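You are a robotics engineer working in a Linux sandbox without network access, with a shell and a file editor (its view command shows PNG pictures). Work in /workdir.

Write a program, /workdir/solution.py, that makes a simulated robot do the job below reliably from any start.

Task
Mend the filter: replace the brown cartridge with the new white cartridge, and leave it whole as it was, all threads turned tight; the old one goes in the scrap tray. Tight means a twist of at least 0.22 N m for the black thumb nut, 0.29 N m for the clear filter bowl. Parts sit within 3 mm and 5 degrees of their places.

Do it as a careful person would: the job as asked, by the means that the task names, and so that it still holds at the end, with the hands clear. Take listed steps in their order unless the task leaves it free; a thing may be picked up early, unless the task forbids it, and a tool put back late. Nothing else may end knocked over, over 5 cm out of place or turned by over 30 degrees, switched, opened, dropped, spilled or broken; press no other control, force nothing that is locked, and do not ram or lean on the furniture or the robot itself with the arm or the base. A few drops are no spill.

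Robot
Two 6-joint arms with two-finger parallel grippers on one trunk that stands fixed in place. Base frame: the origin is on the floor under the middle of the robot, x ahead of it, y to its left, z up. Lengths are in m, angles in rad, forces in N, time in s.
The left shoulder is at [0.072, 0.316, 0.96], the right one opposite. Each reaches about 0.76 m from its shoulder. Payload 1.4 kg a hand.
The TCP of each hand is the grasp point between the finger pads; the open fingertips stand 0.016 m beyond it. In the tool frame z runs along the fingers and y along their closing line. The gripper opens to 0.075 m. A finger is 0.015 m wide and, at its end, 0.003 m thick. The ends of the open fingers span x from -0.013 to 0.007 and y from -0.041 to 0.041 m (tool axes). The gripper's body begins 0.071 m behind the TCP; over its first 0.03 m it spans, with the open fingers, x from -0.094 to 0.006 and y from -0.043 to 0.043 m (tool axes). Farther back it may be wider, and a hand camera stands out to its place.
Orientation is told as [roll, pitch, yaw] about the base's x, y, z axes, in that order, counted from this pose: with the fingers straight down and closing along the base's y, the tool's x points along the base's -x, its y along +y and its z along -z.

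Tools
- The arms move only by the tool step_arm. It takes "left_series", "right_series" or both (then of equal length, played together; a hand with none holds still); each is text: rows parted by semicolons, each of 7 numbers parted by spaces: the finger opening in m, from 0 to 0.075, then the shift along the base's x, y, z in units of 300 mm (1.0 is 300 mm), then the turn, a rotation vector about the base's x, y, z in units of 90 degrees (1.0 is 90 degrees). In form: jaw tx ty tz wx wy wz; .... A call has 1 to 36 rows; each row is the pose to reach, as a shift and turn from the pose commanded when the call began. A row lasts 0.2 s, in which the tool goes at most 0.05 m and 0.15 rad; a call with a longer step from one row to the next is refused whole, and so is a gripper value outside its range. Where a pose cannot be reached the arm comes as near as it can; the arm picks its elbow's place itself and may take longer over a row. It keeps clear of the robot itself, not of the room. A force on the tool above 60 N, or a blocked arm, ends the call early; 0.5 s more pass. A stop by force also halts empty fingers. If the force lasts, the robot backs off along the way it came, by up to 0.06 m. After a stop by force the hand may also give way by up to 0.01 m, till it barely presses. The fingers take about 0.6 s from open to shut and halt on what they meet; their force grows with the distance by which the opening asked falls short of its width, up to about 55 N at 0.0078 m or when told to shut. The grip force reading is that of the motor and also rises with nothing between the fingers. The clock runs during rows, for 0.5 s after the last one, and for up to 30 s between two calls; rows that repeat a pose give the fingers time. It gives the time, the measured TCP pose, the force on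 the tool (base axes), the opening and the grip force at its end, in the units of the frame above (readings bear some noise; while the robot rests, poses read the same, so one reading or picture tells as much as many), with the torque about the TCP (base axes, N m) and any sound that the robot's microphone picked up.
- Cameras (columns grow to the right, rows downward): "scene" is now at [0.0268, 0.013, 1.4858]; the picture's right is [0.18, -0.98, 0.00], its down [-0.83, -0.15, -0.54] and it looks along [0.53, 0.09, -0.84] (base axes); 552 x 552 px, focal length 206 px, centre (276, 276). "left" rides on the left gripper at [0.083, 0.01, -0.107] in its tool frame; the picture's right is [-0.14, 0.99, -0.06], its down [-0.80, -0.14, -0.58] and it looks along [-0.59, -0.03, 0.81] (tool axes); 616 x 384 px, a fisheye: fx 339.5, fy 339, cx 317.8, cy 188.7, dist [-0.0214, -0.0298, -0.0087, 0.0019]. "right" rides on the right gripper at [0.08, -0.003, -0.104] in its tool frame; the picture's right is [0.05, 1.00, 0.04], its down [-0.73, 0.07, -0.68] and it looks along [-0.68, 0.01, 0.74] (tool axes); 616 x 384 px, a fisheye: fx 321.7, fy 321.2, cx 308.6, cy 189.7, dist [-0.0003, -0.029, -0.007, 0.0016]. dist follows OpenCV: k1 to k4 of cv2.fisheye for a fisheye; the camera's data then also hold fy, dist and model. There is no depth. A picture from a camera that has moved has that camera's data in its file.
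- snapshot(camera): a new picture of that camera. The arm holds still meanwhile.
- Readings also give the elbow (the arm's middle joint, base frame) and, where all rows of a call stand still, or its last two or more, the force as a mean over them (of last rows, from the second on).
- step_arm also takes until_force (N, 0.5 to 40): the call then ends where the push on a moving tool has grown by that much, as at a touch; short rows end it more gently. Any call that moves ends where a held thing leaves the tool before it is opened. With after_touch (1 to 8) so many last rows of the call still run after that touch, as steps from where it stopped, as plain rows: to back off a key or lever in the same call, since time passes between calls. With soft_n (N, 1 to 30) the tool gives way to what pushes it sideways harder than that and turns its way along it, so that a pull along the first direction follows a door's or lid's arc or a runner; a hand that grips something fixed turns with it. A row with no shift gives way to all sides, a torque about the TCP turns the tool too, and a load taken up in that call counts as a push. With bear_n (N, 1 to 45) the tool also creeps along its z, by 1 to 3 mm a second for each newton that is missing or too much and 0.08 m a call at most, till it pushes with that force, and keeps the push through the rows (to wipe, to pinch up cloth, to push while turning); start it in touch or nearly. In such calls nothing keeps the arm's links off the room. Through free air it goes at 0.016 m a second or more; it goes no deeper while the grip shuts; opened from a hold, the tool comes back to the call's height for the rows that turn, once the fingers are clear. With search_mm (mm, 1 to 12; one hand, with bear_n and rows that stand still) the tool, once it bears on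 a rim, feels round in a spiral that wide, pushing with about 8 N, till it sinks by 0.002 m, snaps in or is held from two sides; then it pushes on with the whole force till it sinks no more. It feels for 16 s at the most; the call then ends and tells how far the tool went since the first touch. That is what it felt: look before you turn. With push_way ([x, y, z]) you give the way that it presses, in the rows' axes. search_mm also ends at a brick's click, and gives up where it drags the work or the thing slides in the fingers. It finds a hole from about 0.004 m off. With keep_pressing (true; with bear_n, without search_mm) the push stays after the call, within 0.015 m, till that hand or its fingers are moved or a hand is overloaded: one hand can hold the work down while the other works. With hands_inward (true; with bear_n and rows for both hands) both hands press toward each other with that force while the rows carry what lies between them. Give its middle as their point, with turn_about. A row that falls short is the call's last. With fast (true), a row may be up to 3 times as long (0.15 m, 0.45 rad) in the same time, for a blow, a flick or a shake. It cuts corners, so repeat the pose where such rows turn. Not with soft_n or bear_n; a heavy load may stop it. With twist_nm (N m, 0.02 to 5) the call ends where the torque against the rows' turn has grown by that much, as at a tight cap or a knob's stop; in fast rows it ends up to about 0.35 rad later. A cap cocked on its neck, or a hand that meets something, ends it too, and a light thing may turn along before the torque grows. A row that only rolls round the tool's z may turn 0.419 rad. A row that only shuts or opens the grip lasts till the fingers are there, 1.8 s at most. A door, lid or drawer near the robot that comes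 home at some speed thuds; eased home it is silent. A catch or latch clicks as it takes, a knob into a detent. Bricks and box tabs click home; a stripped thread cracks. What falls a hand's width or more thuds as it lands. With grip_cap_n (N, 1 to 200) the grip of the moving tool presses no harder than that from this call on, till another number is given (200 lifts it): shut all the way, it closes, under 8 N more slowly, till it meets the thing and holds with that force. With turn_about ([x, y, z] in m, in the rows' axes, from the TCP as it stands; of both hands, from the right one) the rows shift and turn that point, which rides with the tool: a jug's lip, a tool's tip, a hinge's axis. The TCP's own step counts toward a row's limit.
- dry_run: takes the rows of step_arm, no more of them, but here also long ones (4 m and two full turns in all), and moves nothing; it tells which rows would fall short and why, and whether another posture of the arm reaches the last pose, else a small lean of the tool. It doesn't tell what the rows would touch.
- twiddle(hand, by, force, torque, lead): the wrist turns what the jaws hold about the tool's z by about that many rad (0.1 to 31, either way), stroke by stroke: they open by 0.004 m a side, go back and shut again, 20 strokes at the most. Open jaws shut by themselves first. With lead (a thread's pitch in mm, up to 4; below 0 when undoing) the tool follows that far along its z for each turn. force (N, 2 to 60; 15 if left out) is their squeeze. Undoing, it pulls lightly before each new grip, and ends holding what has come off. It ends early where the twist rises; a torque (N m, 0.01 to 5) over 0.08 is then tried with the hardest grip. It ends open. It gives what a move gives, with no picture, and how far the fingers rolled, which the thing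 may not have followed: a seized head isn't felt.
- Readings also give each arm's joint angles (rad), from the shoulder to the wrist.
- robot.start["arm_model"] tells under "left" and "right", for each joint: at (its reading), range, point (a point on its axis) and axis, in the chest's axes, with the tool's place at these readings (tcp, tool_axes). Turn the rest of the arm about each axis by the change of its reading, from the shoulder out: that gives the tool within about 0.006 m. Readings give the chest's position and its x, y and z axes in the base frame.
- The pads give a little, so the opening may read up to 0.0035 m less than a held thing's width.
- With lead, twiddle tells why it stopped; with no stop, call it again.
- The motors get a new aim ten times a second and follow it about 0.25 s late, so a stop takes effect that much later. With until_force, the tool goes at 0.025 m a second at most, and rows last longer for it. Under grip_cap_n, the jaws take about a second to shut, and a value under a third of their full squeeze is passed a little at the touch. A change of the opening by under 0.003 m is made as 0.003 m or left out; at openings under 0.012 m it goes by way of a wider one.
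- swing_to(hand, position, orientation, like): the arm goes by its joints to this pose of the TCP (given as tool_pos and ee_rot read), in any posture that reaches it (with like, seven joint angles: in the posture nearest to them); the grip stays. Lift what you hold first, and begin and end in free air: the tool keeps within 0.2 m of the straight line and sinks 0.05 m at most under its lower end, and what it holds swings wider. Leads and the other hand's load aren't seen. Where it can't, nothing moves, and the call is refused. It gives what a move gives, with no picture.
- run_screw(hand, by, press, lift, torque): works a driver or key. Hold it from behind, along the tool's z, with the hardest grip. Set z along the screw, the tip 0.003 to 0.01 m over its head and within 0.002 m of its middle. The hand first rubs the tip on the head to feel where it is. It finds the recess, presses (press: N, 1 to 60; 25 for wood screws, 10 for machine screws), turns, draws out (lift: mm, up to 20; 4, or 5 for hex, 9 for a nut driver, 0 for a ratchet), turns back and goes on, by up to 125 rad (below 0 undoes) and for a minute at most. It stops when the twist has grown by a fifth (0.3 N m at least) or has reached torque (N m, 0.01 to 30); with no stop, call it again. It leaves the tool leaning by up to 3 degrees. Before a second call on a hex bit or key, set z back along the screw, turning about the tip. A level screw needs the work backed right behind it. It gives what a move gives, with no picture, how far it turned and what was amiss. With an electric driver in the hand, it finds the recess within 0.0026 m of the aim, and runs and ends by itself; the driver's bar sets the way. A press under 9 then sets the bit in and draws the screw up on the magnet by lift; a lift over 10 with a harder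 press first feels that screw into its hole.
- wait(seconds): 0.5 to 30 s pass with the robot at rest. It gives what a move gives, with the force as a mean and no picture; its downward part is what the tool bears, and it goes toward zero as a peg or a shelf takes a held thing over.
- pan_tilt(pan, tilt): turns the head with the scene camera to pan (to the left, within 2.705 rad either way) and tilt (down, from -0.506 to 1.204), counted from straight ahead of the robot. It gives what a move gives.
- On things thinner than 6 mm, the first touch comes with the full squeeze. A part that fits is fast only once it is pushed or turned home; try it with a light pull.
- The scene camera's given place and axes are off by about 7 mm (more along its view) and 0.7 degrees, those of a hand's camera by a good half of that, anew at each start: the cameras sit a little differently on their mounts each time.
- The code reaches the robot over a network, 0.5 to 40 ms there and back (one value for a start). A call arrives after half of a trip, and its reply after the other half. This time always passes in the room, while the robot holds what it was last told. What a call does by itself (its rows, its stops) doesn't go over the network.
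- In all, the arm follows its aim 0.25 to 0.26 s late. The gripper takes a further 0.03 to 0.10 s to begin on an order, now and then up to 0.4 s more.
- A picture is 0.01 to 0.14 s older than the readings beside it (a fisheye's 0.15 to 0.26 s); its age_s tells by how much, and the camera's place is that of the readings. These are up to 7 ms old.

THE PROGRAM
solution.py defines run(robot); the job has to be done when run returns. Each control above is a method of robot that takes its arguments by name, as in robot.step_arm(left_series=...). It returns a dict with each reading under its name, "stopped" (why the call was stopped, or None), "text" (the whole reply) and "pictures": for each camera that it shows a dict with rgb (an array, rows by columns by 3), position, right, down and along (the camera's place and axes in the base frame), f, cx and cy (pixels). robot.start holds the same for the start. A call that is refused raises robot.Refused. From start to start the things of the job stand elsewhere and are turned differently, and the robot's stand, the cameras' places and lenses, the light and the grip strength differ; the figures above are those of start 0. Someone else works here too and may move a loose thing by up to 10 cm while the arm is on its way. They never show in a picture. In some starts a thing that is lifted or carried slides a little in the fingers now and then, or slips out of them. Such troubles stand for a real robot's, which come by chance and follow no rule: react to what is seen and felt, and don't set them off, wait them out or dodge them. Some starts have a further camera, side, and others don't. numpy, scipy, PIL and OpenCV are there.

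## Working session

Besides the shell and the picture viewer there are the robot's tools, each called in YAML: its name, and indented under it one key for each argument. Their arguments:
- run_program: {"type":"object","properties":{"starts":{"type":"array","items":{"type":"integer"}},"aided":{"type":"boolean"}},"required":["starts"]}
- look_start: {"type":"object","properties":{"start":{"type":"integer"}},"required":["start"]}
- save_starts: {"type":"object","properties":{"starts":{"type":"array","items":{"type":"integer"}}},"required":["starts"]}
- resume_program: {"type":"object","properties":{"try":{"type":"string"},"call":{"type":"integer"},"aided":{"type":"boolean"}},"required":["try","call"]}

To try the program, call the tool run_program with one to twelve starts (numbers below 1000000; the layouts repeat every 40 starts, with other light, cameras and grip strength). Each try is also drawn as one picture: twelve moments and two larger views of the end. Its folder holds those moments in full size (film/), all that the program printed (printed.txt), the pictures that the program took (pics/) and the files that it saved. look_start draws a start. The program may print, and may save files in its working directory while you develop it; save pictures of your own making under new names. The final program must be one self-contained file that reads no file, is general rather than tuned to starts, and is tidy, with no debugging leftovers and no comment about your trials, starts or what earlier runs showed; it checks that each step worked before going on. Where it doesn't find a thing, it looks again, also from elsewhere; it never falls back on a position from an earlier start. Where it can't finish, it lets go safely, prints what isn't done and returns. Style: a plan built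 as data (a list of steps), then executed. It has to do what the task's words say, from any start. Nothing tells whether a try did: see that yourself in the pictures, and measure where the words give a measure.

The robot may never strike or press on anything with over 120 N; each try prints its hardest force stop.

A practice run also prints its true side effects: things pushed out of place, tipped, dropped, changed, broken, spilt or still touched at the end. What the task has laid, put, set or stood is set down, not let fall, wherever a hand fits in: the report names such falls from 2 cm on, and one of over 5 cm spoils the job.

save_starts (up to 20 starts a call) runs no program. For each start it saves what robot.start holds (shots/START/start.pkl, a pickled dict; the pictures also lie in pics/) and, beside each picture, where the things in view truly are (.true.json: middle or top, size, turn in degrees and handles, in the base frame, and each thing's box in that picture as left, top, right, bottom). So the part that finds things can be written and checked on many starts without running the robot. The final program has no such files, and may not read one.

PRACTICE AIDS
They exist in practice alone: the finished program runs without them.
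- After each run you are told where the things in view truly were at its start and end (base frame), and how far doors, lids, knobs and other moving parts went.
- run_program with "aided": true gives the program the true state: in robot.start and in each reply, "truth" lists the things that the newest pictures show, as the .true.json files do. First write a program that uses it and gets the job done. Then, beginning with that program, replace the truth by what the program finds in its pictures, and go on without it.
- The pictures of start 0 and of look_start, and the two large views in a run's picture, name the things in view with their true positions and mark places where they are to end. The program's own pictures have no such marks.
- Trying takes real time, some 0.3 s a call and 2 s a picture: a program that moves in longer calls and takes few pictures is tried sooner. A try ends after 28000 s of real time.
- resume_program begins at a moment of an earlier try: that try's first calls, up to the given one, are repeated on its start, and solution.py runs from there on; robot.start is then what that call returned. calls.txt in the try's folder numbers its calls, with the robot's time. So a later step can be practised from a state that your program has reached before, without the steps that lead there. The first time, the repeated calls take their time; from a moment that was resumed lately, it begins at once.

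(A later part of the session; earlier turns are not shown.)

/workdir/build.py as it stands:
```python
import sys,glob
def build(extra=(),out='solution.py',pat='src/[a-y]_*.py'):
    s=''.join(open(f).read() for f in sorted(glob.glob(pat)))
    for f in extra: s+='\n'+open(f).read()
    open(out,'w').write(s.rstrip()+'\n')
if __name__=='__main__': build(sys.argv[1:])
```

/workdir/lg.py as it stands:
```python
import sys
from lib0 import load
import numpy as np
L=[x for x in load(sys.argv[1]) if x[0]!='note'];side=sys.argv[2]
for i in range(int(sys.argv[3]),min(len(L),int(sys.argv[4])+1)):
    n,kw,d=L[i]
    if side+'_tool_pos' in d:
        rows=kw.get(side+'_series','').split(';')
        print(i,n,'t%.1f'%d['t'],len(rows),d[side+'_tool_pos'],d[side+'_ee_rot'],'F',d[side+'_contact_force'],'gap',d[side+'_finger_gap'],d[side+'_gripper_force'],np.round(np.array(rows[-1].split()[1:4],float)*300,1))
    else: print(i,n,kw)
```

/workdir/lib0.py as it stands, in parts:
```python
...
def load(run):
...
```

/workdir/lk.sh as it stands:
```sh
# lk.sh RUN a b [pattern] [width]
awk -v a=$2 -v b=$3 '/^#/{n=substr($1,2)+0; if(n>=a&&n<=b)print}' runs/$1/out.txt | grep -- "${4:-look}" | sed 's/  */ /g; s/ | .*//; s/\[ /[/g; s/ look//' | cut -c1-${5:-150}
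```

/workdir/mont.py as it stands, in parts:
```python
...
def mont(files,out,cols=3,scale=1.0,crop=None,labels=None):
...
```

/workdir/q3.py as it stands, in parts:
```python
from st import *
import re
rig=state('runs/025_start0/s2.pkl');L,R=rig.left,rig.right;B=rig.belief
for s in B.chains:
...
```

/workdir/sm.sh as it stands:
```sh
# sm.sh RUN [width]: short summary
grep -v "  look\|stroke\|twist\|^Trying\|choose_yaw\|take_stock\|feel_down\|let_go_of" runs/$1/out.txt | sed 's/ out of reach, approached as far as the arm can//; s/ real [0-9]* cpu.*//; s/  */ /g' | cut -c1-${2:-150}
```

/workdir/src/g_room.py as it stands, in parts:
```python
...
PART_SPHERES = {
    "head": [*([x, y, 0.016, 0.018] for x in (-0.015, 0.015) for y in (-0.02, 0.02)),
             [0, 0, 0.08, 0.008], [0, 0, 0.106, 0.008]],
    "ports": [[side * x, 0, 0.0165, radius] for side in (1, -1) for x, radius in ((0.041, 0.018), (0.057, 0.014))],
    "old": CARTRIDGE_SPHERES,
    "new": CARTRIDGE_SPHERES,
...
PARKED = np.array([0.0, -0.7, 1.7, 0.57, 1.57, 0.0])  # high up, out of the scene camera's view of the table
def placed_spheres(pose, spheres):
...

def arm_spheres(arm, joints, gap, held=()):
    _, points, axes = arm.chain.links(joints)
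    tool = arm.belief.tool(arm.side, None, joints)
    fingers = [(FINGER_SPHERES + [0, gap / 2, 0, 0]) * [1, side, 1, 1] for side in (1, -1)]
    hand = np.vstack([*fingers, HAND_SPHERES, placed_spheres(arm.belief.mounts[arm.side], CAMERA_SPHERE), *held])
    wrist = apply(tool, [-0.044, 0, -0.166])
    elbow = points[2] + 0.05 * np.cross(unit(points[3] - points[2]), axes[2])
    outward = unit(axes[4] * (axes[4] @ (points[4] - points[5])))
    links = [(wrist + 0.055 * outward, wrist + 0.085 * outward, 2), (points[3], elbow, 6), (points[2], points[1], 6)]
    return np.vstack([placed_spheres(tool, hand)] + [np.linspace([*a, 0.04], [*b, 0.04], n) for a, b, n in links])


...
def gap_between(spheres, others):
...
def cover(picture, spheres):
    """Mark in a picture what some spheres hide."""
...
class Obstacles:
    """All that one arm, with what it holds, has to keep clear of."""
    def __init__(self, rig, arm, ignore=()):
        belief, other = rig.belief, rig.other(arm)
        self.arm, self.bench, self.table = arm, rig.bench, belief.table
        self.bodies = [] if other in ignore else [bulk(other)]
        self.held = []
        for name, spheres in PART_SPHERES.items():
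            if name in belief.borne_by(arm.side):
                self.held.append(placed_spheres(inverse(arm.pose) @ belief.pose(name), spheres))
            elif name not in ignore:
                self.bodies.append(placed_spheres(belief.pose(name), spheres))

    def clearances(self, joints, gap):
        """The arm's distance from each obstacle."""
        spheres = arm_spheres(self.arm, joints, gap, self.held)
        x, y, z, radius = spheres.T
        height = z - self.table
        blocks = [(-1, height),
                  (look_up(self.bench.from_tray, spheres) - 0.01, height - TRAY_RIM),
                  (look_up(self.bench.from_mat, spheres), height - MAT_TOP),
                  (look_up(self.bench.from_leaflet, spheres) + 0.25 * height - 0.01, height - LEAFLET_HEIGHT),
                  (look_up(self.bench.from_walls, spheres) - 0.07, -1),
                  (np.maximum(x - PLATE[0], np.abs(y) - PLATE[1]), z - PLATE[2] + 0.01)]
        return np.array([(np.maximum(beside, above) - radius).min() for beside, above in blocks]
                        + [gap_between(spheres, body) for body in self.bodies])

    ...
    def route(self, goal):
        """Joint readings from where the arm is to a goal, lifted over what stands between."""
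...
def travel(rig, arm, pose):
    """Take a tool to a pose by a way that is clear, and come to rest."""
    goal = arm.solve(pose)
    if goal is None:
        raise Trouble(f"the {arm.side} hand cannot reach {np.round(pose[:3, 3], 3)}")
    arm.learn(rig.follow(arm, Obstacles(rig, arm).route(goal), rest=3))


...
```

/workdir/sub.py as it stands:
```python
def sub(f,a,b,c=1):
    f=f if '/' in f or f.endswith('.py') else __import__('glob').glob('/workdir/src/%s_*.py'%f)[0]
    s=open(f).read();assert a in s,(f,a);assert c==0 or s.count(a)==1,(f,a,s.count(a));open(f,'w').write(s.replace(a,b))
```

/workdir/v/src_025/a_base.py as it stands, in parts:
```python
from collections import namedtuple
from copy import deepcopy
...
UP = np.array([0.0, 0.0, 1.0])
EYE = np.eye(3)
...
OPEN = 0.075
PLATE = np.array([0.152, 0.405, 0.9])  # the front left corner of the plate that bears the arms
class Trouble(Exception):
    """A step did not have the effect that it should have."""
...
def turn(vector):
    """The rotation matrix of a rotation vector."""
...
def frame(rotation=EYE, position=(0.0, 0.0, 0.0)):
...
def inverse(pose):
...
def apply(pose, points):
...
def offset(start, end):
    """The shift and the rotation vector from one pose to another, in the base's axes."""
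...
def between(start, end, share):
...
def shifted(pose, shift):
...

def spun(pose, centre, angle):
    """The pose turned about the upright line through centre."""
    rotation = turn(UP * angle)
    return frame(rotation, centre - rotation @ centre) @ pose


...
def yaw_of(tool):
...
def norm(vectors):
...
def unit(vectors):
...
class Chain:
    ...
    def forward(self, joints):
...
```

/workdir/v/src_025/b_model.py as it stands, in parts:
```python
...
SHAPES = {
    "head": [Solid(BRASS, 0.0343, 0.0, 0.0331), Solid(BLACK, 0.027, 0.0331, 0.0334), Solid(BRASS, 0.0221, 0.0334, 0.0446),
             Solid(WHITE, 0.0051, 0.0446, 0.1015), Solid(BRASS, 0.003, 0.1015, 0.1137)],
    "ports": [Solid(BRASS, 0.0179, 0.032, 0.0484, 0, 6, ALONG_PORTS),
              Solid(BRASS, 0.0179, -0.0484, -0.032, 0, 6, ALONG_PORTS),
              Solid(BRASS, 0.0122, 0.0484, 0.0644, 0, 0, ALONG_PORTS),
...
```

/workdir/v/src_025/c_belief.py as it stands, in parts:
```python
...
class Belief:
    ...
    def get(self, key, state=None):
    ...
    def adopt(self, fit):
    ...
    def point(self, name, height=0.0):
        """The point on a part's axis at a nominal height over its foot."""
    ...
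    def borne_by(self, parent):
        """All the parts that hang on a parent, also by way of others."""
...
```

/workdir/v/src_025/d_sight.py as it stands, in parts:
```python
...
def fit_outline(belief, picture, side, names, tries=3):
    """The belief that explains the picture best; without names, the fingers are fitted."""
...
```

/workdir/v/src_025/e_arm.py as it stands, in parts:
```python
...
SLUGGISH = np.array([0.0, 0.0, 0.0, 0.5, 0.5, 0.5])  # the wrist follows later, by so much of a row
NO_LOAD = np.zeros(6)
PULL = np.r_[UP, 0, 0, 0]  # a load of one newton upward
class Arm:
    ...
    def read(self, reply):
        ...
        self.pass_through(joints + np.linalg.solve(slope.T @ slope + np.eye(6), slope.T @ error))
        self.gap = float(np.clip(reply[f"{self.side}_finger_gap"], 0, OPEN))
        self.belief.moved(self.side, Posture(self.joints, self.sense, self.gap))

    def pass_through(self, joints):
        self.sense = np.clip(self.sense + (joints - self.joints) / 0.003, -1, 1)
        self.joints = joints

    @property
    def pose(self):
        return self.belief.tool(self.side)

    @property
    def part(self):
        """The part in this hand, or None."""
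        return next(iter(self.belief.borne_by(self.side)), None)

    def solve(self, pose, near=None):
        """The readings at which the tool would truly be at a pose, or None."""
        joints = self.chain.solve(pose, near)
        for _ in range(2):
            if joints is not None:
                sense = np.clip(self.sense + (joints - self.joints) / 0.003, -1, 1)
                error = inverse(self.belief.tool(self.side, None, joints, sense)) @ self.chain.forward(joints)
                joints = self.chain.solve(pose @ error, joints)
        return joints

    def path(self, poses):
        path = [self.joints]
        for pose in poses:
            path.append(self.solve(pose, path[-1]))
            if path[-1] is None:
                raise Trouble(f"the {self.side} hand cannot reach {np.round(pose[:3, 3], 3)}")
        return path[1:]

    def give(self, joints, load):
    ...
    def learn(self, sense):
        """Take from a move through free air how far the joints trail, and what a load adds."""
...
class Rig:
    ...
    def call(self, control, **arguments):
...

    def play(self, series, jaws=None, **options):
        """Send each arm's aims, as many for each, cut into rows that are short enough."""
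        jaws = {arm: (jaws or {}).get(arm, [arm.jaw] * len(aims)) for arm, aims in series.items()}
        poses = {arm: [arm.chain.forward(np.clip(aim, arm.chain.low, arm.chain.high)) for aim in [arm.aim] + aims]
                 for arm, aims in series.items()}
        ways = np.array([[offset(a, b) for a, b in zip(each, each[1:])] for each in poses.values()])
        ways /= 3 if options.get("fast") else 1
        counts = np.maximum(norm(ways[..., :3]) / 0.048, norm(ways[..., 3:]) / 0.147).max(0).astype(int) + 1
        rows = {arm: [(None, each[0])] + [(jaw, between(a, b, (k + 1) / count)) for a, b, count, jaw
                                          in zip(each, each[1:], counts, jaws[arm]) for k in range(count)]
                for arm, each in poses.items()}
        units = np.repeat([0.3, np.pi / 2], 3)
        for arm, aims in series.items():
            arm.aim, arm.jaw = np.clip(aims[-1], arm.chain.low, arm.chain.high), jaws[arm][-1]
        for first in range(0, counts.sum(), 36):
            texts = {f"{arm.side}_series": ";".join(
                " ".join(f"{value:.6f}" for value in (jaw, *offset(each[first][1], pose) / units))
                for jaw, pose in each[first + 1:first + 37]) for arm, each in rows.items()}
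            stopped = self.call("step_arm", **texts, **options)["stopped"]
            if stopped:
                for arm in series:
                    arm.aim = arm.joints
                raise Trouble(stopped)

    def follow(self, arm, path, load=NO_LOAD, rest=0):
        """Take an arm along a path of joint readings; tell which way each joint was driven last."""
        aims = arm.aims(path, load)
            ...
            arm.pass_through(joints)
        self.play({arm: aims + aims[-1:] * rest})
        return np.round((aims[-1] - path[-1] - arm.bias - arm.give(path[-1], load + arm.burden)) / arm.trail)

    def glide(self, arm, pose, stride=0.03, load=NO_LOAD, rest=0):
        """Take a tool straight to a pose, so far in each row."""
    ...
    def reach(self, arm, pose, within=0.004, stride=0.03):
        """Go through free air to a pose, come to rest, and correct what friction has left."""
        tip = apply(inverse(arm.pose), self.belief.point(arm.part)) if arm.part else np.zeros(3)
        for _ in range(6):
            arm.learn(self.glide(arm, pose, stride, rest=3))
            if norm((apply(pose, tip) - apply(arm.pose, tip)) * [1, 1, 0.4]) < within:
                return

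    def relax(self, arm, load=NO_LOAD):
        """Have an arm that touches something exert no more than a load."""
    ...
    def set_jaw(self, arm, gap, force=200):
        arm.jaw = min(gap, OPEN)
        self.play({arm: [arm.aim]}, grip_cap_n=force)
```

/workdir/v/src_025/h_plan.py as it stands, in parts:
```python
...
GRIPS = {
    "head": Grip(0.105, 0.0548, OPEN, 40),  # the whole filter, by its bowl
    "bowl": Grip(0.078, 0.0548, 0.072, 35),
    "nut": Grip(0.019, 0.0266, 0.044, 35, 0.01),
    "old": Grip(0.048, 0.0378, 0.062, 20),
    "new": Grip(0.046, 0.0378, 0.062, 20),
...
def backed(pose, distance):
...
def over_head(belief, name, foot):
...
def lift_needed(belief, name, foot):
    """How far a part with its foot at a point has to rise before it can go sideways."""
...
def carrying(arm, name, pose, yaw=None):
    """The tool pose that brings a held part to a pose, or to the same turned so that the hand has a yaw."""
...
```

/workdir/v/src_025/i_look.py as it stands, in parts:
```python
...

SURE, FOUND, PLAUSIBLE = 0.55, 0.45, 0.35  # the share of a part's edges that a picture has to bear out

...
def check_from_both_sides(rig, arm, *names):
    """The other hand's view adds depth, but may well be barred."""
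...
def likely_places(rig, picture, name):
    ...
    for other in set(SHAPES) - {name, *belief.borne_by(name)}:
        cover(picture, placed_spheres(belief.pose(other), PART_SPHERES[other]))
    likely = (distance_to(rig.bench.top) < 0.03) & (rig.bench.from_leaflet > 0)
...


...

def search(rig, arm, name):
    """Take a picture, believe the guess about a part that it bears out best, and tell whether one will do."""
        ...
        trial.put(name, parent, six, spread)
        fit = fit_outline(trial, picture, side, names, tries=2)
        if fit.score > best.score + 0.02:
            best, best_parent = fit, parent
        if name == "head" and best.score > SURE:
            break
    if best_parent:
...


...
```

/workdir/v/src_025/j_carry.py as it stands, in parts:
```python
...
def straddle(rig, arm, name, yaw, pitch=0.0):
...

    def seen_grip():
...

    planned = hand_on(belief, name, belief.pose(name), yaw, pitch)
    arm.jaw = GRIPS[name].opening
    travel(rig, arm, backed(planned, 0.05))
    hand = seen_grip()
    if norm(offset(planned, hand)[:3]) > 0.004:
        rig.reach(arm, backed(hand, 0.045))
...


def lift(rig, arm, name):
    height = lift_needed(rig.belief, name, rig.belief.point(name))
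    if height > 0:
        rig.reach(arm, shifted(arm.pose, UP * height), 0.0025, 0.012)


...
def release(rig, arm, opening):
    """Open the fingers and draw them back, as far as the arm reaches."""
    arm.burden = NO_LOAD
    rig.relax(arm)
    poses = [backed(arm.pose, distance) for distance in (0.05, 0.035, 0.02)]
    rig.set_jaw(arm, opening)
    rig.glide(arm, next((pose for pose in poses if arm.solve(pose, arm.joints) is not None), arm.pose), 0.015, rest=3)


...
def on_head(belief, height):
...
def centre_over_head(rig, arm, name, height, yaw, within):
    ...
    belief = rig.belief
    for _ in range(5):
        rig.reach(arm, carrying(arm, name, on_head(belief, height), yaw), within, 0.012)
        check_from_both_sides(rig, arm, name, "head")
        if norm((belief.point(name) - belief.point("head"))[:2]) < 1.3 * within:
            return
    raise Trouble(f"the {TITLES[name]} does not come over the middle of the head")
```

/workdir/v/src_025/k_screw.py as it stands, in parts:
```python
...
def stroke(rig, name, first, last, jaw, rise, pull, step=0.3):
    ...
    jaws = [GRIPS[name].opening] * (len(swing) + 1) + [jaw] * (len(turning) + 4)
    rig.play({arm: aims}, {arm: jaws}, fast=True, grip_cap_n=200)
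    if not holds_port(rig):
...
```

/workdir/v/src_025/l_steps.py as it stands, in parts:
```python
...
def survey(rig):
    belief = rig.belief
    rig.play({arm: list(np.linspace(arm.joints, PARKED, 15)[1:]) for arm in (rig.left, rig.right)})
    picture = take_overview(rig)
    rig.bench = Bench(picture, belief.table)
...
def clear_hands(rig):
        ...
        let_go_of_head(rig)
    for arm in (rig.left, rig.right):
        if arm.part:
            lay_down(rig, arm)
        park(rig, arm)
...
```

```bash
cd /workdir && cat > ed.py <<'E'
from sub import sub
# (a)
sub('g','''        spheres = arm_spheres(self.arm, joints, gap, self.held)
        x, y, z, radius = spheres.T
''','''        spheres, upper_arm = np.split(arm_spheres(self.arm, joints, gap, self.held), [-6])
        x, y, z, radius = spheres.T
''')
sub('g','z - PLATE[2] + 0.01)]','z - PLATE[2] - 0.005)]')
sub('g','''                        + [gap_between(spheres, body) for body in self.bodies])''','''                        + [gap_between(spheres, body) for body in self.bodies] + [gap_between(spheres[:-8], upper_arm)])''')
sub('g','''def arm_spheres(arm, joints, gap, held=()):
''','''def arm_spheres(arm, joints, gap, held=()):
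    """Those of the hand, then two for the wrist and six each for the forearm and the upper arm."""
''')
sub('g','''    goal = arm.solve(pose)
    if goal is None:
        raise Trouble(f"the {arm.side} hand cannot reach {np.round(pose[:3, 3], 3)}")
    arm.learn(rig.follow(arm, Obstacles(rig, arm).route(goal), rest=3))
''','''    arm.learn(rig.follow(arm, Obstacles(rig, arm).route(arm.stretch_to(pose)), rest=3))
''')
# (c)
sub('e','''    def path(self, poses):
        path = [self.joints]
        for pose in poses:
            path.append(self.solve(pose, path[-1]))
            if path[-1] is None:
                raise Trouble(f"the {self.side} hand cannot reach {np.round(pose[:3, 3], 3)}")
        return path[1:]
''','''    def stretch_to(self, pose, near=None):
        """The same, with the tool tipped outward about its tip where the arm is at the end of its reach."""
        tip = apply(pose, self.tip)
        for angle in np.arange(0, 0.16, 0.015):
            joints = self.solve(spun(pose, tip, angle, unit(np.cross(tip - self.chain.base, UP))), near)
            if joints is not None and joints[3] < self.chain.high[3] - 0.04:
                return joints
        raise Trouble(f"the {self.side} hand cannot reach {np.round(tip, 3)}")

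    def path(self, poses):
        path = [self.joints]
        for pose in poses:
            path.append(self.stretch_to(pose, path[-1]))
        return path[1:]
''')
sub('e','''    def solve(self, pose, near=None):''','''    @property
    def tip(self):
        """The foot of that part, or else the TCP, in the tool's axes."""
        return apply(inverse(self.pose), self.belief.point(self.part)) if self.part else np.zeros(3)

    def solve(self, pose, near=None):''')
sub('a','''def spun(pose, centre, angle):
    """The pose turned about the upright line through centre."""
    rotation = turn(UP * angle)
''','''def spun(pose, centre, angle, axis=UP):
    """The pose turned about a line through centre."""
    rotation = turn(axis * angle)
''')
# (f)
sub('e','''        tip = apply(inverse(arm.pose), self.belief.point(arm.part)) if arm.part else np.zeros(3)
        for _ in range(6):
            arm.learn(self.glide(arm, pose, stride, rest=3))
            if norm((apply(pose, tip) - apply(arm.pose, tip)) * [1, 1, 0.4]) < within:
                return
''','''        for count in range(6):
            arm.learn(self.glide(arm, pose, stride, rest=3))
            miss = norm((apply(pose, arm.tip) - apply(arm.pose, arm.tip)) * [1, 1, 0.4])
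            if miss < within + 0.00015 * count:
                return
            if count > 1 and miss > within + 0.007:
                raise Trouble(f"something is in the {arm.side} hand's way")
''')
# (b)
s=open('src/e_arm.py').read()
a=s.index('    def play(');b=s.index('    def follow(')
s=s[:a]+'''    def play(self, arm, aims, jaws=None, **options):
        """Send an arm's aims and finger openings, cut into rows that are short enough."""
        aims = np.clip(aims, arm.chain.low + 0.01, arm.chain.high - 0.01)
        start = arm.chain.forward(arm.aim)
        rows, last = [], start
        for pose, arm.jaw in zip(map(arm.chain.forward, aims), jaws or [arm.jaw] * len(aims)):
            way = offset(last, pose) / (3 if options.get("fast") else 1)
            count = int(max(norm(way[:3]) / 0.048, norm(way[3:]) / 0.147)) + 1
            rows += [(arm.jaw, between(last, pose, (k + 1) / count)) for k in range(count)]
            last = pose
        arm.aim = aims[-1]
        for first in range(0, len(rows), 36):
            series = ";".join(" ".join(f"{value:.6f}" for value in (jaw, *offset(start, pose) / ROW_UNITS))
                              for jaw, pose in rows[first:first + 36])
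            reply = self.call("step_arm", **{f"{arm.side}_series": series}, **options)
            if reply["stopped"] or "out of reach" in reply["text"]:
                arm.aim = arm.joints
                if not reply["stopped"]:
                    self.halt(arm)
                raise Trouble(reply["stopped"] or f"the {arm.side} arm has fallen short")
            start = rows[:first + 36][-1][1]

    def halt(self, arm):
        """Tell an arm to be where it is, so that its aim is known again."""
        position, orientation, like = (self.reply[f"{arm.side}_{reading}"]
                                       for reading in ("tool_pos", "ee_rot", "joint angles"))
        self.call("swing_to", hand=arm.side, position=position, orientation=orientation, like=like)

'''+s[b:]
s=s.replace('self.play({arm: aims + aims[-1:] * rest})','self.play(arm, aims + aims[-1:] * rest)').replace('''        arm.jaw = min(gap, OPEN)
        self.play({arm: [arm.aim]}, grip_cap_n=force)''','''        self.play(arm, [arm.aim], [min(gap, OPEN)], grip_cap_n=force)''')
s=s.replace('NO_LOAD = ','ROW_UNITS = np.repeat([0.3, np.pi / 2], 3)\nNO_LOAD = ',1)
s=s.replace('''        for pose, arm.jaw in zip(map(arm.chain.forward, aims), jaws or [arm.jaw] * len(aims)):''','''        for pose, jaw in zip(map(arm.chain.forward, aims), jaws or [arm.jaw] * len(aims)):''').replace("rows += [(arm.jaw, between","rows += [(jaw, between").replace("        arm.aim = aims[-1]\n","        arm.aim, arm.jaw = aims[-1], rows[-1][0]\n")
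open('src/e_arm.py','w').write(s)
sub('k','rig.play({arm: aims}, {arm: jaws}, fast','rig.play(arm, aims, jaws, fast')
sub('l','''    rig.play({arm: list(np.linspace(arm.joints, PARKED, 15)[1:]) for arm in (rig.left, rig.right)})
''','''    for arm in (rig.left, rig.right):
        rig.play(arm, np.linspace(arm.joints, PARKED, 15)[1:])
''')
# (g)
sub('j','''    for _ in range(5):
        rig.reach(arm, carrying(arm, name, on_head(belief, height), yaw), within, 0.012)
        check_from_both_sides(rig, arm, name, "head")
        if norm((belief.point(name) - belief.point("head"))[:2]) < 1.3 * within:
''','''    for slack in (0.0003, 0.0006, 0.0009, 0.0011, 0.0013):
        rig.reach(arm, carrying(arm, name, on_head(belief, height), yaw), within, 0.012)
        check_from_both_sides(rig, arm, name, "head")
        if norm((belief.point(name) - belief.point("head"))[:2]) < within + slack:
''')
E
python ed.py; python - <<'E'
import pickle,glob,numpy as np
for f in sorted(glob.glob('shots/*/start.pkl'))[:40]:
    s=pickle.load(open(f,'rb'));print(f.split('/')[1],np.round(s['left_tool_pos'],2),np.round(s['right_tool_pos'],2),end='; ')
E
```

```text
0 [0.18 0.52 0.99] [0.27 0.02 0.99]; 1 [0.27 0.34 0.98] [0.27 0.04 0.98]; 10 [0.3  0.26 0.99] [ 0.26 -0.08  0.99]; 11 [0.25 0.31 0.98] [0.27 0.   0.99]; 12 [0.31 0.35 0.99] [ 0.27 -0.01  1.  ]; 13 [0.33 0.27 1.02] [0.27 0.02 0.99]; 14 [0.23 0.49 1.03] [ 0.26 -0.08  0.98]; 15 [0.27 0.34 0.99] [ 0.27 -0.    0.99]; 16 [0.3  0.26 0.99] [ 0.27 -0.02  1.  ]; 17 [0.26 0.33 0.99] [ 0.27 -0.01  1.  ]; 18 [0.23 0.5  0.99] [ 0.27 -0.05  1.  ]; 19 [0.29 0.16 0.99] [ 0.26 -0.08  0.99]; 2 [0.31 0.25 0.98] [ 0.27 -0.04  1.01]; 20 [0.34 0.32 0.98] [0.27 0.   0.98]; 21 [0.26 0.33 1.01] [ 0.4  -0.3   0.88]; 22 [0.29 0.17 1.02] [ 0.31 -0.12  0.99]; 23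 [0.29 0.28 1.  ] [ 0.27 -0.02  1.  ]; 24 [0.2  0.52 0.99] [ 0.27 -0.03  0.99]; 25 [0.3  0.15 1.  ] [ 0.3  -0.14  1.  ]; 26 [0.26 0.3  1.  ] [ 0.4  -0.3   0.88]; 27 [0.31 0.34 1.03] [ 0.39 -0.3   0.88]; 28 [0.33 0.37 0.98] [0.27 0.04 0.98]; 29 [0.21 0.52 0.99] [ 0.27 -0.05  1.  ]; 3 [0.33 0.22 0.99] [ 0.27 -0.04  0.99]; 30 [0.29 0.32 0.99] [ 0.27 -0.02  1.  ]; 31 [0.27 0.29 0.99] [0.27 0.04 0.99]; 32 [0.16 0.54 0.98] [ 0.4  -0.3   0.88]; 33 [0.28 0.28 0.98] [ 0.27 -0.02  0.98]; 34 [0.32 0.27 0.99] [ 0.27 -0.04  0.99]; 35 [0.26 0.34 0.98] [0.27 0.03 0.98]; 36 [0.31 0.39 0.99] [ 0.31 -0.24  0.99]; 37 [0.25 0.11 1.03] [ 0.28 -0.18  1.01]; 38 [0.16 0.54 1.  ] [ 0.4  -0.3   0.88]; 39 [0.19 0.53 0.99] [0.27 0.02 0.99]; 4 [0.3  0.26 0.98] [ 0.27 -0.03  0.98]; 5 [0.26 0.46 0.99] [ 0.3  -0.13  1.  ]; 6 [0.33 0.22 0.98] [ 0.27 -0.06  0.98]; 7 [0.27 0.01 0.99] [ 0.29 -0.3   0.99]; 8 [0.17 0.53 0.99] [0.27 0.01 0.99]; 9 [0.31 0.25 0.98] [ 0.27 -0.05  0.99]; 
```

```bash
cd /workdir && cat > ed.py <<'E'
from sub import sub
s=open('src/e_arm.py').read()
a=s.index('    def play(');b=s.index('    def halt(')
s=s[:a]+'''    def play(self, arm, aims, jaws=None, **options):
        """Give an arm its aims and finger openings, cut into rows that are short enough."""
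        aims = np.clip(aims, arm.chain.low + 0.01, arm.chain.high - 0.01)
        poses, rows = [arm.chain.forward(aim) for aim in (arm.aim, *aims)], []
        for start, end, jaw in zip(poses, poses[1:], jaws or [arm.jaw] * len(aims)):
            way = offset(start, end) / (3 if options.get("fast") else 1)
            count = int(max(norm(way[:3]) / 0.048, norm(way[3:]) / 0.147)) + 1
            rows += [(jaw, between(start, end, (k + 1) / count)) for k in range(count)]
        arm.jaw = rows[-1][0]
        self.send(arm, poses[0], rows, options)
        arm.aim = aims[-1]

    def send(self, arm, start, rows, options, second_chance=True):
        series = ";".join(" ".join(f"{value:.6f}" for value in (jaw, *offset(start, pose) / ROW_UNITS))
                          for jaw, pose in rows[:MOST_ROWS])
        reply = self.call("step_arm", **{f"{arm.side}_series": series}, **options)
        short = re.search(r"out of reach.*?row (\\d+)", reply["text"])
        if reply["stopped"]:
            arm.aim = arm.joints
            raise Trouble(reply["stopped"])
        if short:
            self.halt(arm)
            if not second_chance:
                raise Trouble(f"the {arm.side} arm has fallen short")
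            self.send(arm, arm.chain.forward(arm.aim), rows[int(short[1]) - 1:], options, False)
        elif rows[MOST_ROWS:]:
            self.send(arm, rows[MOST_ROWS - 1][1], rows[MOST_ROWS:], options)

'''+s[b:]
s=s.replace('''        self.call("swing_to"''','''        arm.aim = arm.joints
        self.call("swing_to"''').replace('ROW_UNITS = ','MOST_ROWS = 36\nROW_UNITS = ',1)
open('src/e_arm.py','w').write(s)
sub('a','from collections import','import re\nfrom collections import')
# (d)
sub('i','''        fit = fit_outline(trial, picture, side, names, tries=2)
        if fit.score > best.score + 0.02:
''','''        fit = fit_outline(trial, picture, side, names, tries=2)
        fit = fit._replace(score=fit.score * fit.count / (fit.count + 15))  # a few edges fit anywhere
        trial.adopt(fit)
        if fit.score > best.score + 0.02 and (parent == "head" or has_room(trial, name)):
''')
sub('i','''def search(rig, arm, name):''','''def has_room(belief, name):
    others = set(SHAPES) - {name, *belief.borne_by(name)}
    return all(gap_between(part_spheres(belief, name), part_spheres(belief, other)) > -0.02 for other in others)


def search(rig, arm, name):''')
sub('i','cover(picture, placed_spheres(belief.pose(other), PART_SPHERES[other]))','cover(picture, part_spheres(belief, other))')
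sub('i','SURE, FOUND, PLAUSIBLE = 0.55, 0.45, 0.35','SURE, FOUND, PLAUSIBLE = 0.55, 0.42, 0.35')
sub('g','''def arm_spheres(''','''def part_spheres(belief, name):
    return placed_spheres(belief.pose(name), PART_SPHERES[name])


def arm_spheres(''')
sub('g','''        for name, spheres in PART_SPHERES.items():
            if name in belief.borne_by(arm.side):
                self.held.append(placed_spheres(inverse(arm.pose) @ belief.pose(name), spheres))
            elif name not in ignore:
                self.bodies.append(placed_spheres(belief.pose(name), spheres))
''','''        for name in SHAPES:
            if name in belief.borne_by(arm.side):
                self.held.append(placed_spheres(inverse(arm.pose), part_spheres(belief, name)))
            elif name not in ignore:
                self.bodies.append(part_spheres(belief, name))
''')
# (e)
sub('j','''    """Open the fingers and draw them back, as far as the arm reaches."""
    arm.burden = NO_LOAD
    rig.relax(arm)
    poses = [backed(arm.pose, distance) for distance in (0.05, 0.035, 0.02)]
    rig.set_jaw(arm, opening)
    rig.glide(arm, next((pose for pose in poses if arm.solve(pose, arm.joints) is not None), arm.pose), 0.015, rest=3)
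''','''    """Open the fingers and draw them back from whatever is between them."""
    arm.burden = NO_LOAD
    rig.relax(arm)
    spheres = placed_spheres(inverse(arm.pose), np.vstack([part_spheres(rig.belief, name) for name in SHAPES]))
    depths = [0.7 * radius - z for x, y, z, radius in spheres if abs(x + 0.02) < 0.04 and abs(y) < 0.03 and z > -0.06]
    clear = backed(arm.pose, 0.03 + max([0.02, *depths]))
    rig.set_jaw(arm, opening)
    rig.glide(arm, clear, 0.015, rest=3)
''')
sub('j','''    arm.jaw = GRIPS[name].opening
    travel(rig, arm, backed(planned, 0.05))
    hand = seen_grip()
''','''    arm.jaw = max(arm.jaw, GRIPS[name].opening)
    travel(rig, arm, backed(planned, 0.05))
    hand, arm.jaw = seen_grip(), GRIPS[name].opening
''')
# (h)
sub('j','''    height = lift_needed(rig.belief, name, rig.belief.point(name))
    if height > 0:
        rig.reach(arm, shifted(arm.pose, UP * height), 0.0025, 0.012)
''','''    belief, foot = rig.belief, rig.belief.point(name)
    pose, height = arm.pose, lift_needed(belief, name, foot)
    if over_head(belief, name, foot):
        pose = carrying(arm, name, frame(EYE, [*belief.point("head")[:2], foot[2]]), yaw_of(pose))
    if height > 0.003:
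        rig.reach(arm, shifted(pose, UP * height), 0.0025, 0.012)
''')
E
python ed.py; grep -n "play(" src/*.py trace.py
```

```text
src/e_arm.py:130:    def play(self, arm, aims, jaws=None, **options):
src/e_arm.py:170:        self.play(arm, aims + aims[-1:] * rest)
src/e_arm.py:195:        self.play(arm, [arm.aim], [min(gap, OPEN)], grip_cap_n=force)
src/k_screw.py:34:    rig.play(arm, aims, jaws, fast=True, grip_cap_n=200)
src/l_steps.py:8:        rig.play(arm, np.linspace(arm.joints, PARKED, 15)[1:])
```

```bash
cd /workdir && python build.py devlib.py trace.py && python lint.py | grep -v unused
```

```text
undefined BLOB in main
undefined HOOK in main
once: ['tr']
```

run_program:
  starts: [0,5,7,31,37,21]
  aided: true

```text
start 0: the program ran to its end; ended at 467 s after 218 calls; force stops 0; side effects: none; picture: runs/027_start0/film.png
truly, at the start (base frame, m): brass filter head middle [0.416, 0.303, 0.798], turned -51.0 degrees; white cartridge middle [0.545, -0.204, 0.779], turned 4.0 degrees; black thumb nut middle [0.416, 0.303, 0.853], turned 0.0 degrees; clear filter bowl middle [0.416, 0.303, 0.824], turned -51.0 degrees; brown cartridge middle [0.416, 0.303, 0.815], turned -51.0 degrees; scrap tray top [0.473, 0.138, 0.744], turned 73.0 degrees; scrap tray middle [0.473, 0.138, 0.752], turned 73.0 degrees; hall door middle [-0.225, 0.616, 1.005], turned to 0.0 degrees (shut 0.0, open 100.0)
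truly, at the end (base frame, m): brass filter head middle [0.415, 0.283, 0.798], turned -2.0 degrees; white cartridge middle [0.421, -0.003, 0.77], turned 58.0 degrees; black thumb nut middle [0.403, 0.511, 0.747], turned 179.0 degrees; clear filter bowl middle [0.417, 0.406, 0.79], turned -162.0 degrees; brown cartridge middle [0.482, 0.133, 0.773], turned -5.0 degrees; scrap tray top [0.473, 0.138, 0.744], turned 73.0 degrees
truly, parts that move: hall door turns from 0 (shut) to 100 (open) degrees: 0 at the start, 0 to 0 on the way, 0 at the end

start 5: the program ran to its end; ended at 958 s after 477 calls; force stops 0; side effects: none; picture: runs/027_start5/film.png
truly, at the start (base frame, m): brass filter head middle [0.483, 0.111, 0.803], turned -86.0 degrees; white cartridge middle [0.277, -0.363, 0.783], turned 13.0 degrees; black thumb nut middle [0.483, 0.111, 0.86], turned -113.0 degrees; clear filter bowl middle [0.483, 0.111, 0.831], turned 150.0 degrees; brown cartridge middle [0.483, 0.111, 0.82], turned -86.0 degrees; scrap tray top [0.439, -0.124, 0.749], turned 127.0 degrees; scrap tray middle [0.439, -0.124, 0.757], turned 127.0 degrees; hall door middle [0.293, 0.747, 1.009], turned to 0.0 degrees (shut 0.0, open 100.0); filter parts tray middle [0.309, -0.375, 0.751], turned -131.0 degrees; filter leaflet middle [0.713, -0.202, 0.88], turned -129.0 degrees
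truly, at the end (base frame, m): brass filter head middle [0.483, 0.106, 0.803], turned -86.0 degrees; white cartridge middle [0.483, 0.107, 0.82], turned 75.0 degrees; black thumb nut middle [0.483, 0.106, 0.858], turned -133.0 degrees; clear filter bowl middle [0.483, 0.106, 0.83], turned 46.0 degrees; brown cartridge middle [0.44, -0.128, 0.779], turned -56.0 degrees; scrap tray top [0.439, -0.124, 0.749], turned 127.0 degrees; short yellow arm middle [0.353, -0.683, 1.472], turned -129.0 degrees; right sock tree tray middle [0.461, -0.701, 1.44], turned -129.0 degrees
truly, parts that move: hall door turns from 0 (shut) to 100 (open) degrees: 0 at the start, 0 to 0 on the way, 0 at the end

start 7: the program ran to its end; ended at 575 s after 274 calls; force stops 0; side effects: none; picture: runs/027_start7/film.png
truly, at the start (base frame, m): brass filter head middle [0.401, -0.007, 0.798], turned -117.0 degrees; white cartridge middle [0.125, -0.516, 0.779], turned -82.0 degrees; black thumb nut middle [0.401, -0.007, 0.853], turned -17.0 degrees; clear filter bowl middle [0.401, -0.007, 0.825], turned 67.0 degrees; brown cartridge middle [0.401, -0.007, 0.815], turned -117.0 degrees; scrap tray top [0.311, -0.16, 0.745], turned -98.0 degrees; scrap tray middle [0.311, -0.16, 0.754], turned -98.0 degrees; filter parts tray middle [0.236, -0.496, 0.748], turned -122.0 degrees; filter leaflet middle [0.627, -0.265, 0.877], turned -120.0 degrees
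truly, at the end (base frame, m): brass filter head middle [0.427, 0.1, 0.798], turned -70.0 degrees; white cartridge middle [0.427, 0.101, 0.815], turned -33.0 degrees; black thumb nut middle [0.515, 0.12, 0.748], turned -127.0 degrees; clear filter bowl middle [0.48, 0.166, 0.791], turned 176.0 degrees; brown cartridge middle [0.312, -0.17, 0.774], turned -137.0 degrees; scrap tray top [0.311, -0.16, 0.745], turned -98.0 degrees; grey spacer middle [0.411, -0.663, 1.45], turned -123.0 degrees

start 31: the program ran to its end; ended at 826 s after 374 calls; force stops 0; side effects: none; picture: runs/027_start31/film.png
truly, at the start (base frame, m): brass filter head middle [0.192, 0.509, 0.796], turned -95.0 degrees; white cartridge middle [0.504, -0.072, 0.778], turned 80.0 degrees; black thumb nut middle [0.192, 0.509, 0.848], turned 168.0 degrees; clear filter bowl middle [0.192, 0.509, 0.821], turned 28.0 degrees; brown cartridge middle [0.192, 0.509, 0.812], turned -95.0 degrees; scrap tray top [0.29, 0.254, 0.745], turned 72.0 degrees; scrap tray middle [0.29, 0.254, 0.754], turned 72.0 degrees; filter leaflet middle [0.561, 0.412, 0.879], turned -78.0 degrees; filter parts tray middle [0.528, -0.02, 0.749], turned -75.0 degrees
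truly, at the end (base frame, m): brass filter head middle [0.193, 0.507, 0.796], turned -95.0 degrees; white cartridge middle [0.193, 0.507, 0.812], turned 97.0 degrees; black thumb nut middle [0.193, 0.507, 0.846], turned -112.0 degrees; clear filter bowl middle [0.193, 0.507, 0.82], turned -23.0 degrees; brown cartridge middle [0.292, 0.251, 0.773], turned -42.0 degrees; scrap tray top [0.29, 0.254, 0.745], turned 72.0 degrees; grey spacer middle [0.604, 0.547, 1.449], turned -81.0 degrees; white tree stand middle [0.714, 0.409, 1.514], turned -81.0 degrees

start 37: the program ran to its end; ended at 439 s after 189 calls; force stops 0; side effects: none; picture: runs/027_start37/film.png
truly, at the start (base frame, m): brass filter head middle [0.483, 0.077, 0.787], turned -144.0 degrees; black thumb nut middle [0.483, 0.077, 0.839], turned 75.0 degrees; clear filter bowl middle [0.483, 0.077, 0.812], turned -144.0 degrees; brown cartridge middle [0.483, 0.077, 0.803], turned -144.0 degrees; scrap tray top [0.325, -0.161, 0.736], turned -91.0 degrees; scrap tray middle [0.325, -0.161, 0.745], turned -91.0 degrees; filter parts tray middle [0.247, -0.451, 0.739], turned -133.0 degrees; filter leaflet middle [0.623, -0.238, 0.865], turned -123.0 degrees
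truly, at the end (base frame, m): brass filter head middle [0.459, 0.08, 0.787], turned -74.0 degrees; white cartridge middle [0.106, -0.473, 0.769], turned -30.0 degrees; black thumb nut middle [0.525, 0.121, 0.739], turned -156.0 degrees; clear filter bowl middle [0.5, 0.177, 0.78], turned 22.0 degrees; brown cartridge middle [0.459, 0.08, 0.803], turned -62.0 degrees; scrap tray top [0.325, -0.161, 0.736], turned -91.0 degrees; grey spacer middle [0.418, -0.646, 1.441], turned -126.0 degrees

start 21: the program ran to its end; ended at 239 s after 118 calls; force stops 0; side effects: none; picture: runs/027_start21/film.png
truly, at the start (base frame, m): brass filter head middle [0.433, 0.367, 0.794], turned -25.0 degrees; white cartridge middle [0.521, -0.101, 0.775], turned -9.0 degrees; black thumb nut middle [0.433, 0.367, 0.847], turned 175.0 degrees; clear filter bowl middle [0.433, 0.367, 0.82], turned 33.0 degrees; brown cartridge middle [0.433, 0.367, 0.81], turned -25.0 degrees; scrap tray top [0.483, 0.228, 0.742], turned -65.0 degrees; scrap tray middle [0.483, 0.228, 0.751], turned -65.0 degrees; filter parts tray middle [0.579, -0.017, 0.745], turned -86.0 degrees
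truly, at the end (base frame, m): brass filter head middle [0.382, 0.07, 0.8], turned -70.0 degrees; white cartridge middle [0.521, -0.101, 0.775], turned -9.0 degrees; black thumb nut middle [0.369, 0.069, 0.851], turned 129.0 degrees; clear filter bowl middle [0.375, 0.07, 0.825], turned -13.0 degrees; brown cartridge middle [0.377, 0.07, 0.816], turned -71.0 degrees; scrap tray top [0.483, 0.228, 0.742], turned -65.0 degrees
```

```bash
cd /workdir; cp -r src v/src_027; cat > tb.sh <<'E'
# tb.sh RUN...: troubles only
for r in "$@"; do echo "== $r $(tail -1 $r/out.txt | cut -c1-14)"; grep "TROUBLE\|TEXT\|GAVE\|Error" $r/out.txt | sed "s/ out of reach, approached as far as the arm can//; s/TROUBLE Trouble//; s/ ||.*//; s/; the commanded pose.*//" | cut -c1-150 | awk '{k=$0; sub(/^#[0-9]+ t[0-9]+/,"",k); if(k!=p)print; p=k}' | head -12; done
E
chmod +x tb.sh; ./tb.sh runs/027*
```

```text
== runs/027_start0 real time 893.
#184 t421 ('there is no room for placing the white cartridge') easiest<choose_yaw<<lambda><bring_over<fit_cartridge
#210 t449 GAVE UP
== runs/027_start21 real time 282.
#30 t52 ('something lies where the filter is to stand') set_down<shift_part<move_filter<bring_filter
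#49 t78 ('the filter is not where it should be') check<set_down<shift_part<move_filter<bring_filter
#67 t118 ('the filter is not to be found') find<recover<move_filter<bring_filter
#83 t154 ('there is no room for looking') easiest<face<find<recover<move_filter<bring_filter
#99 t191 ('the filter is not to be found') find<recover<move_filter<bring_filter
#117 t232 ('there is no room for looking') easiest<face<find<recover<move_filter<bring_filter
#117 t232 GAVE UP
== runs/027_start31 real time 1695
== runs/027_start37 real time 1005
#161 t383 ('the left arm finds no free way') route<travel<bring_over<shift_part<take_off
#176 t405 GAVE UP
== runs/027_start5 real time 1900
#281 t546 ('the thumb nut has not sunk onto its thread') start_thread<screw_on
#377 t764 ('the bowl has moved') seen_grip<straddle<take<start_thread<screw_on
== runs/027_start7 real time 1055
#75 t154   TEXT None ["left hand: row 1 (row 1: the arm can't take that pose from this posture; short by 0.0 m and 0.052 rad)"]
#237 t526 ('the thumb nut is not where it should be') check<seen_grip<straddle<take<start_thread<screw_on
#243 t534 TROUBLE error("OpenCV(4.12.0) /io/opencv/modules/imgproc/src/imgwarp.cpp:1703: error: (-215:Assertion failed) !_map1.empty() in function 're
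#267 t562 GAVE UP
```

```bash
cd /workdir && ./sm.sh 027_start0 170 | sed -n '/STEP 4/,$p' | grep -v "TROUBLE.*room" | head -24; ./lk.sh 027_start0 176 186; echo; ./sm.sh 027_start21 170 | head -14;  ./lk.sh 027_start21 15 50
```

```text
#62 t107 STEP 4 unscrew the bowl and set it aside
#91 t202 comes_off bowl -> True
#91 t202 choose_parking bowl -> [0.428 0.4 0.7417]
#97 t212 lower bowl -> 0.0025
#101 t216 STEP 5 unscrew the thumb nut and set it aside
#135 t328 comes_off nut -> True
#135 t328 choose_parking nut -> [0.416 0.508 0.7419]
#141 t342 lower nut -> 0.0019
#145 t346 STEP 6 let go of the head
#152 t360 STEP 7 put the brown cartridge in the scrap tray
#154 t364 tray [0.4925 0.1334] [0.4868 0.1246] || [0.473, 0.138, 0.752]
#154 t364 choose_grip old -> [-0.9676 0. ]
#166 t384 lower old -> -0.0002
#172 t391 tray [0.4868 0.1246] [0.485 0.1246] || [0.473, 0.138, 0.752]
#172 t391 STEP 8 put the white cartridge on the rod
#175 t398 search r new True 21 first 0.69/147 top 0.71/145 0.69/147 0.39/74 0.34/68 table [ 0.549 -0.212 0.007 0. 0. -0. ] || new [0.545, -0.204, 0.779] y4 t0
#177 t404 search r new True 28 first 0.82/179 top 0.82/179 0.42/76 0.30/85 0.30/66 table [ 0.551 -0.213 0.007 0. 0. 0. ] || new [0.545, -0.204, 0.779] y4 t0
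#177 t404 choose_grip new -> [-1.6245 0. ]
#210 t449 GAVE UP
#210 t449 choose_parking new -> [ 0.428 -0.008 0.7414]
#214 t458 lower new -> -0.0041
#217 t462 lay_down -> None
Not done: put the white cartridge on the rod; hold the head again; screw the thumb nut on tight; screw the bowl on tight; let go of the mended filter; stand the filter ba
real time 893.2787344455719 cpu 46.802342127
#179 t415 r new 0.80/214 [0.9 -0.8 2.5] || new [0.545, -0.204, 0.779] y4 t0
#181 t417 r new 0.83/272 [-0.8 -0.2 2.0] || new [0.545, -0.204, 0.779] y4 t0
#184 t421 r new 0.79/205 [-0.1 0.2 0.6] hand [2.7 -0.4 -46.5 -9.5 -0.8] head [125.9 -490.3 21.2 -0.8 11.8] || new [0.545, -0.204, 0.795] y4 t1

#0 t0 STEP 0 look over the table
#5 t9 STEP 1 study the filter and choose a place to work
#7 t13 search l head True 3 first 0.92/161 top 0.92/161 0.66/375 0.64/341 table [ 0.437 0.361 0. -0. -0. -0.478] || head [0.433, 0.367, 0.794] y-25 t0
#15 t28 tray [0.4781 0.2349] [0.5022 0.2182] || [0.483, 0.228, 0.751]
#15 t28 choose_station -> [ 0.392 0.064 0.7392 0. 0. -1.2184]
#15 t28 STEP 2 stand the filter where both hands reach it
#15 t28 choose_grip head -> [0.7648 0. ]
#30 t52 lower head -> 0.0115
#30 t52 TROUBLE Trouble('something lies where the filter is to stand') set_down<shift_part<move_filter<bring_filter || head [0.385, 0.068, 0.806] y-70 t4 | nut [0.381, 0.
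#45 t74 lower head -> 0.0102
#49 t78 TROUBLE Trouble('the filter is not where it should be') check<set_down<shift_part<move_filter<bring_filter || head [0.382, 0.07, 0.8] y-70 t14 | nut [0.369, 0.069
#55 t87 search l head False 10 first 0.27/309 top 0.31/324 0.28/309 0.27/309 0.27/309 table [ 0.385 0.064 -0. 0. 0. -1.215] || head [0.382, 0.07, 0.8] y-70 t14
#57 t93 search l head False 10 first 0.38/249 top 0.44/269 0.38/253 0.38/249 0.37/250 table [ 0.385 0.064 -0. 0. 0. -1.215] || head [0.382, 0.07, 0.8] y-70 t14
#59 t101 search l head False 9 first 0.27/254 top 0.31/97 0.31/260 0.30/98 0.30/98 table [ 0.385 0.064 -0. 0. 0. -1.215] || head [0.382, 0.07, 0.8] y-70 t14
#17 t32 l head 0.59/557 [0.8 0.3 -0.4] old[0.1 0.1] nut[103.2] bowl[34.0] || head [0.433, 0.367, 0.794] y-25 t0
#19 t34 l head 0.58/713 [-0.1 -0.0 0.5] old[0.0 0.0] nut[103.2] bowl[34.1] || head [0.433, 0.367, 0.794] y-25 t0
#24 t40 l head 0.58/697 [-0.0 0.1 0.2] old[0.0 -0.0] nut[103.2] bowl[34.1] hand [2.0 -0.0 -102.9 -0.2 3.1] head [0.0 0.0 0.0 -1.5 7.6] || head [0.432,
#26 t45 l head 0.56/697 [0.0 -0.0 -0.0] old[0.1 -0.0] nut[103.2] bowl[34.2] hand [2.0 -0.0 -102.9 -0.6 2.6] head [0.0 0.0 0.0 -11.8 -0.1] || head [0.3
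#36 t59 l head 0.41/691 0.41/691 [-4.0 -0.3 -2.3] old[0.1 -0.0] nut[103.2] bowl[34.2] hand [9.2 0.2 -100.5 7.8 -54.3] head [0.0 0.0 0.0 0.1 -39.7] || 
#39 t64 l head 0.44/686 0.54/684 [0.4 0.3 1.9] old[0.1 -0.0] nut[103.2] bowl[34.2] hand [10.8 -0.1 -102.3 -1.1 -89.6] head [0.0 0.0 0.0 -3.6 -67.1] ||
#41 t67 l head 0.31/678 0.53/677 [-1.9 0.2 -0.6] old[0.1 -0.0] nut[103.1] bowl[34.2] hand [15.7 0.1 -101.4 -1.5 -142.7] head [0.0 0.0 0.0 2.9 -54.9] |
#49 t78 l head 0.23/500 0.22/484 FAIL [0.0 0.0 0.0] old[0.1 -0.0] nut[103.1] bowl[34.2] || head [0.382, 0.07, 0.8] y-70 t14
```

```bash
cd /workdir && python - <<'E'
import cv2,glob
from mont import mont
r='runs/027_start21/'
print(sorted(glob.glob(r+'film/*'))[-4:])
ims=[cv2.resize(cv2.imread(r+'fit%04d.jpg'%n),(616,384)) for n in(26,49,57)]
f=sorted(glob.glob(r+'pics/*scene.png'))[1];im=cv2.imread(f);ims.append(cv2.resize(im[140:332,120:428],(616,384)))
mont(ims,'v/a.png',2)
E
python lg.py runs/027_start21 left 25 31 | cut -c1-150
```

```text
['runs/027_start21/film/08_150s.png', 'runs/027_start21/film/09_185s.png', 'runs/027_start21/film/10_214s.png', 'runs/027_start21/film/11_239s.png']
25 step_arm t45.4 21 [0.3859, 0.0682, 0.8629] [0.007, 0.01, -0.075] F [1.7, -0.7, -1.9] gap 0.0538 36.2 [ -51.3 -293.6  -19.7]
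26 snapshot {'camera': 'left'}
27 step_arm t47.2 4 [0.3864, 0.0692, 0.856] [0.012, 0.006, -0.066] F [0.4, -1.9, -0.2] gap 0.0538 36.4 [  3.    3.3 -13.4]
28 step_arm t48.5 4 [0.3866, 0.0694, 0.8557] [0.014, 0.005, -0.066] F [-2.5, 0.7, 1.3] gap 0.0538 36.6 [ 0.5  1.8 -5.9]
29 step_arm t49.9 4 [0.3868, 0.0691, 0.8546] [0.014, 0.003, -0.066] F [-0.1, -0.6, 9.4] gap 0.0538 36.1 [ -1.2   0.9 -19. ]
30 step_arm t51.6 6 [0.3815, 0.0699, 0.852] [0.009, 0.026, -0.066] F [-0.7, -1.3, 12.1] gap 0.0538 36.4 [-0.3 -0.3 -4.7]
31 wait t53.1 1 [0.3814, 0.0699, 0.852] [0.009, 0.026, -0.066] F [-0.6, -2.2, 11.8] gap 0.0538 36.3 []
```

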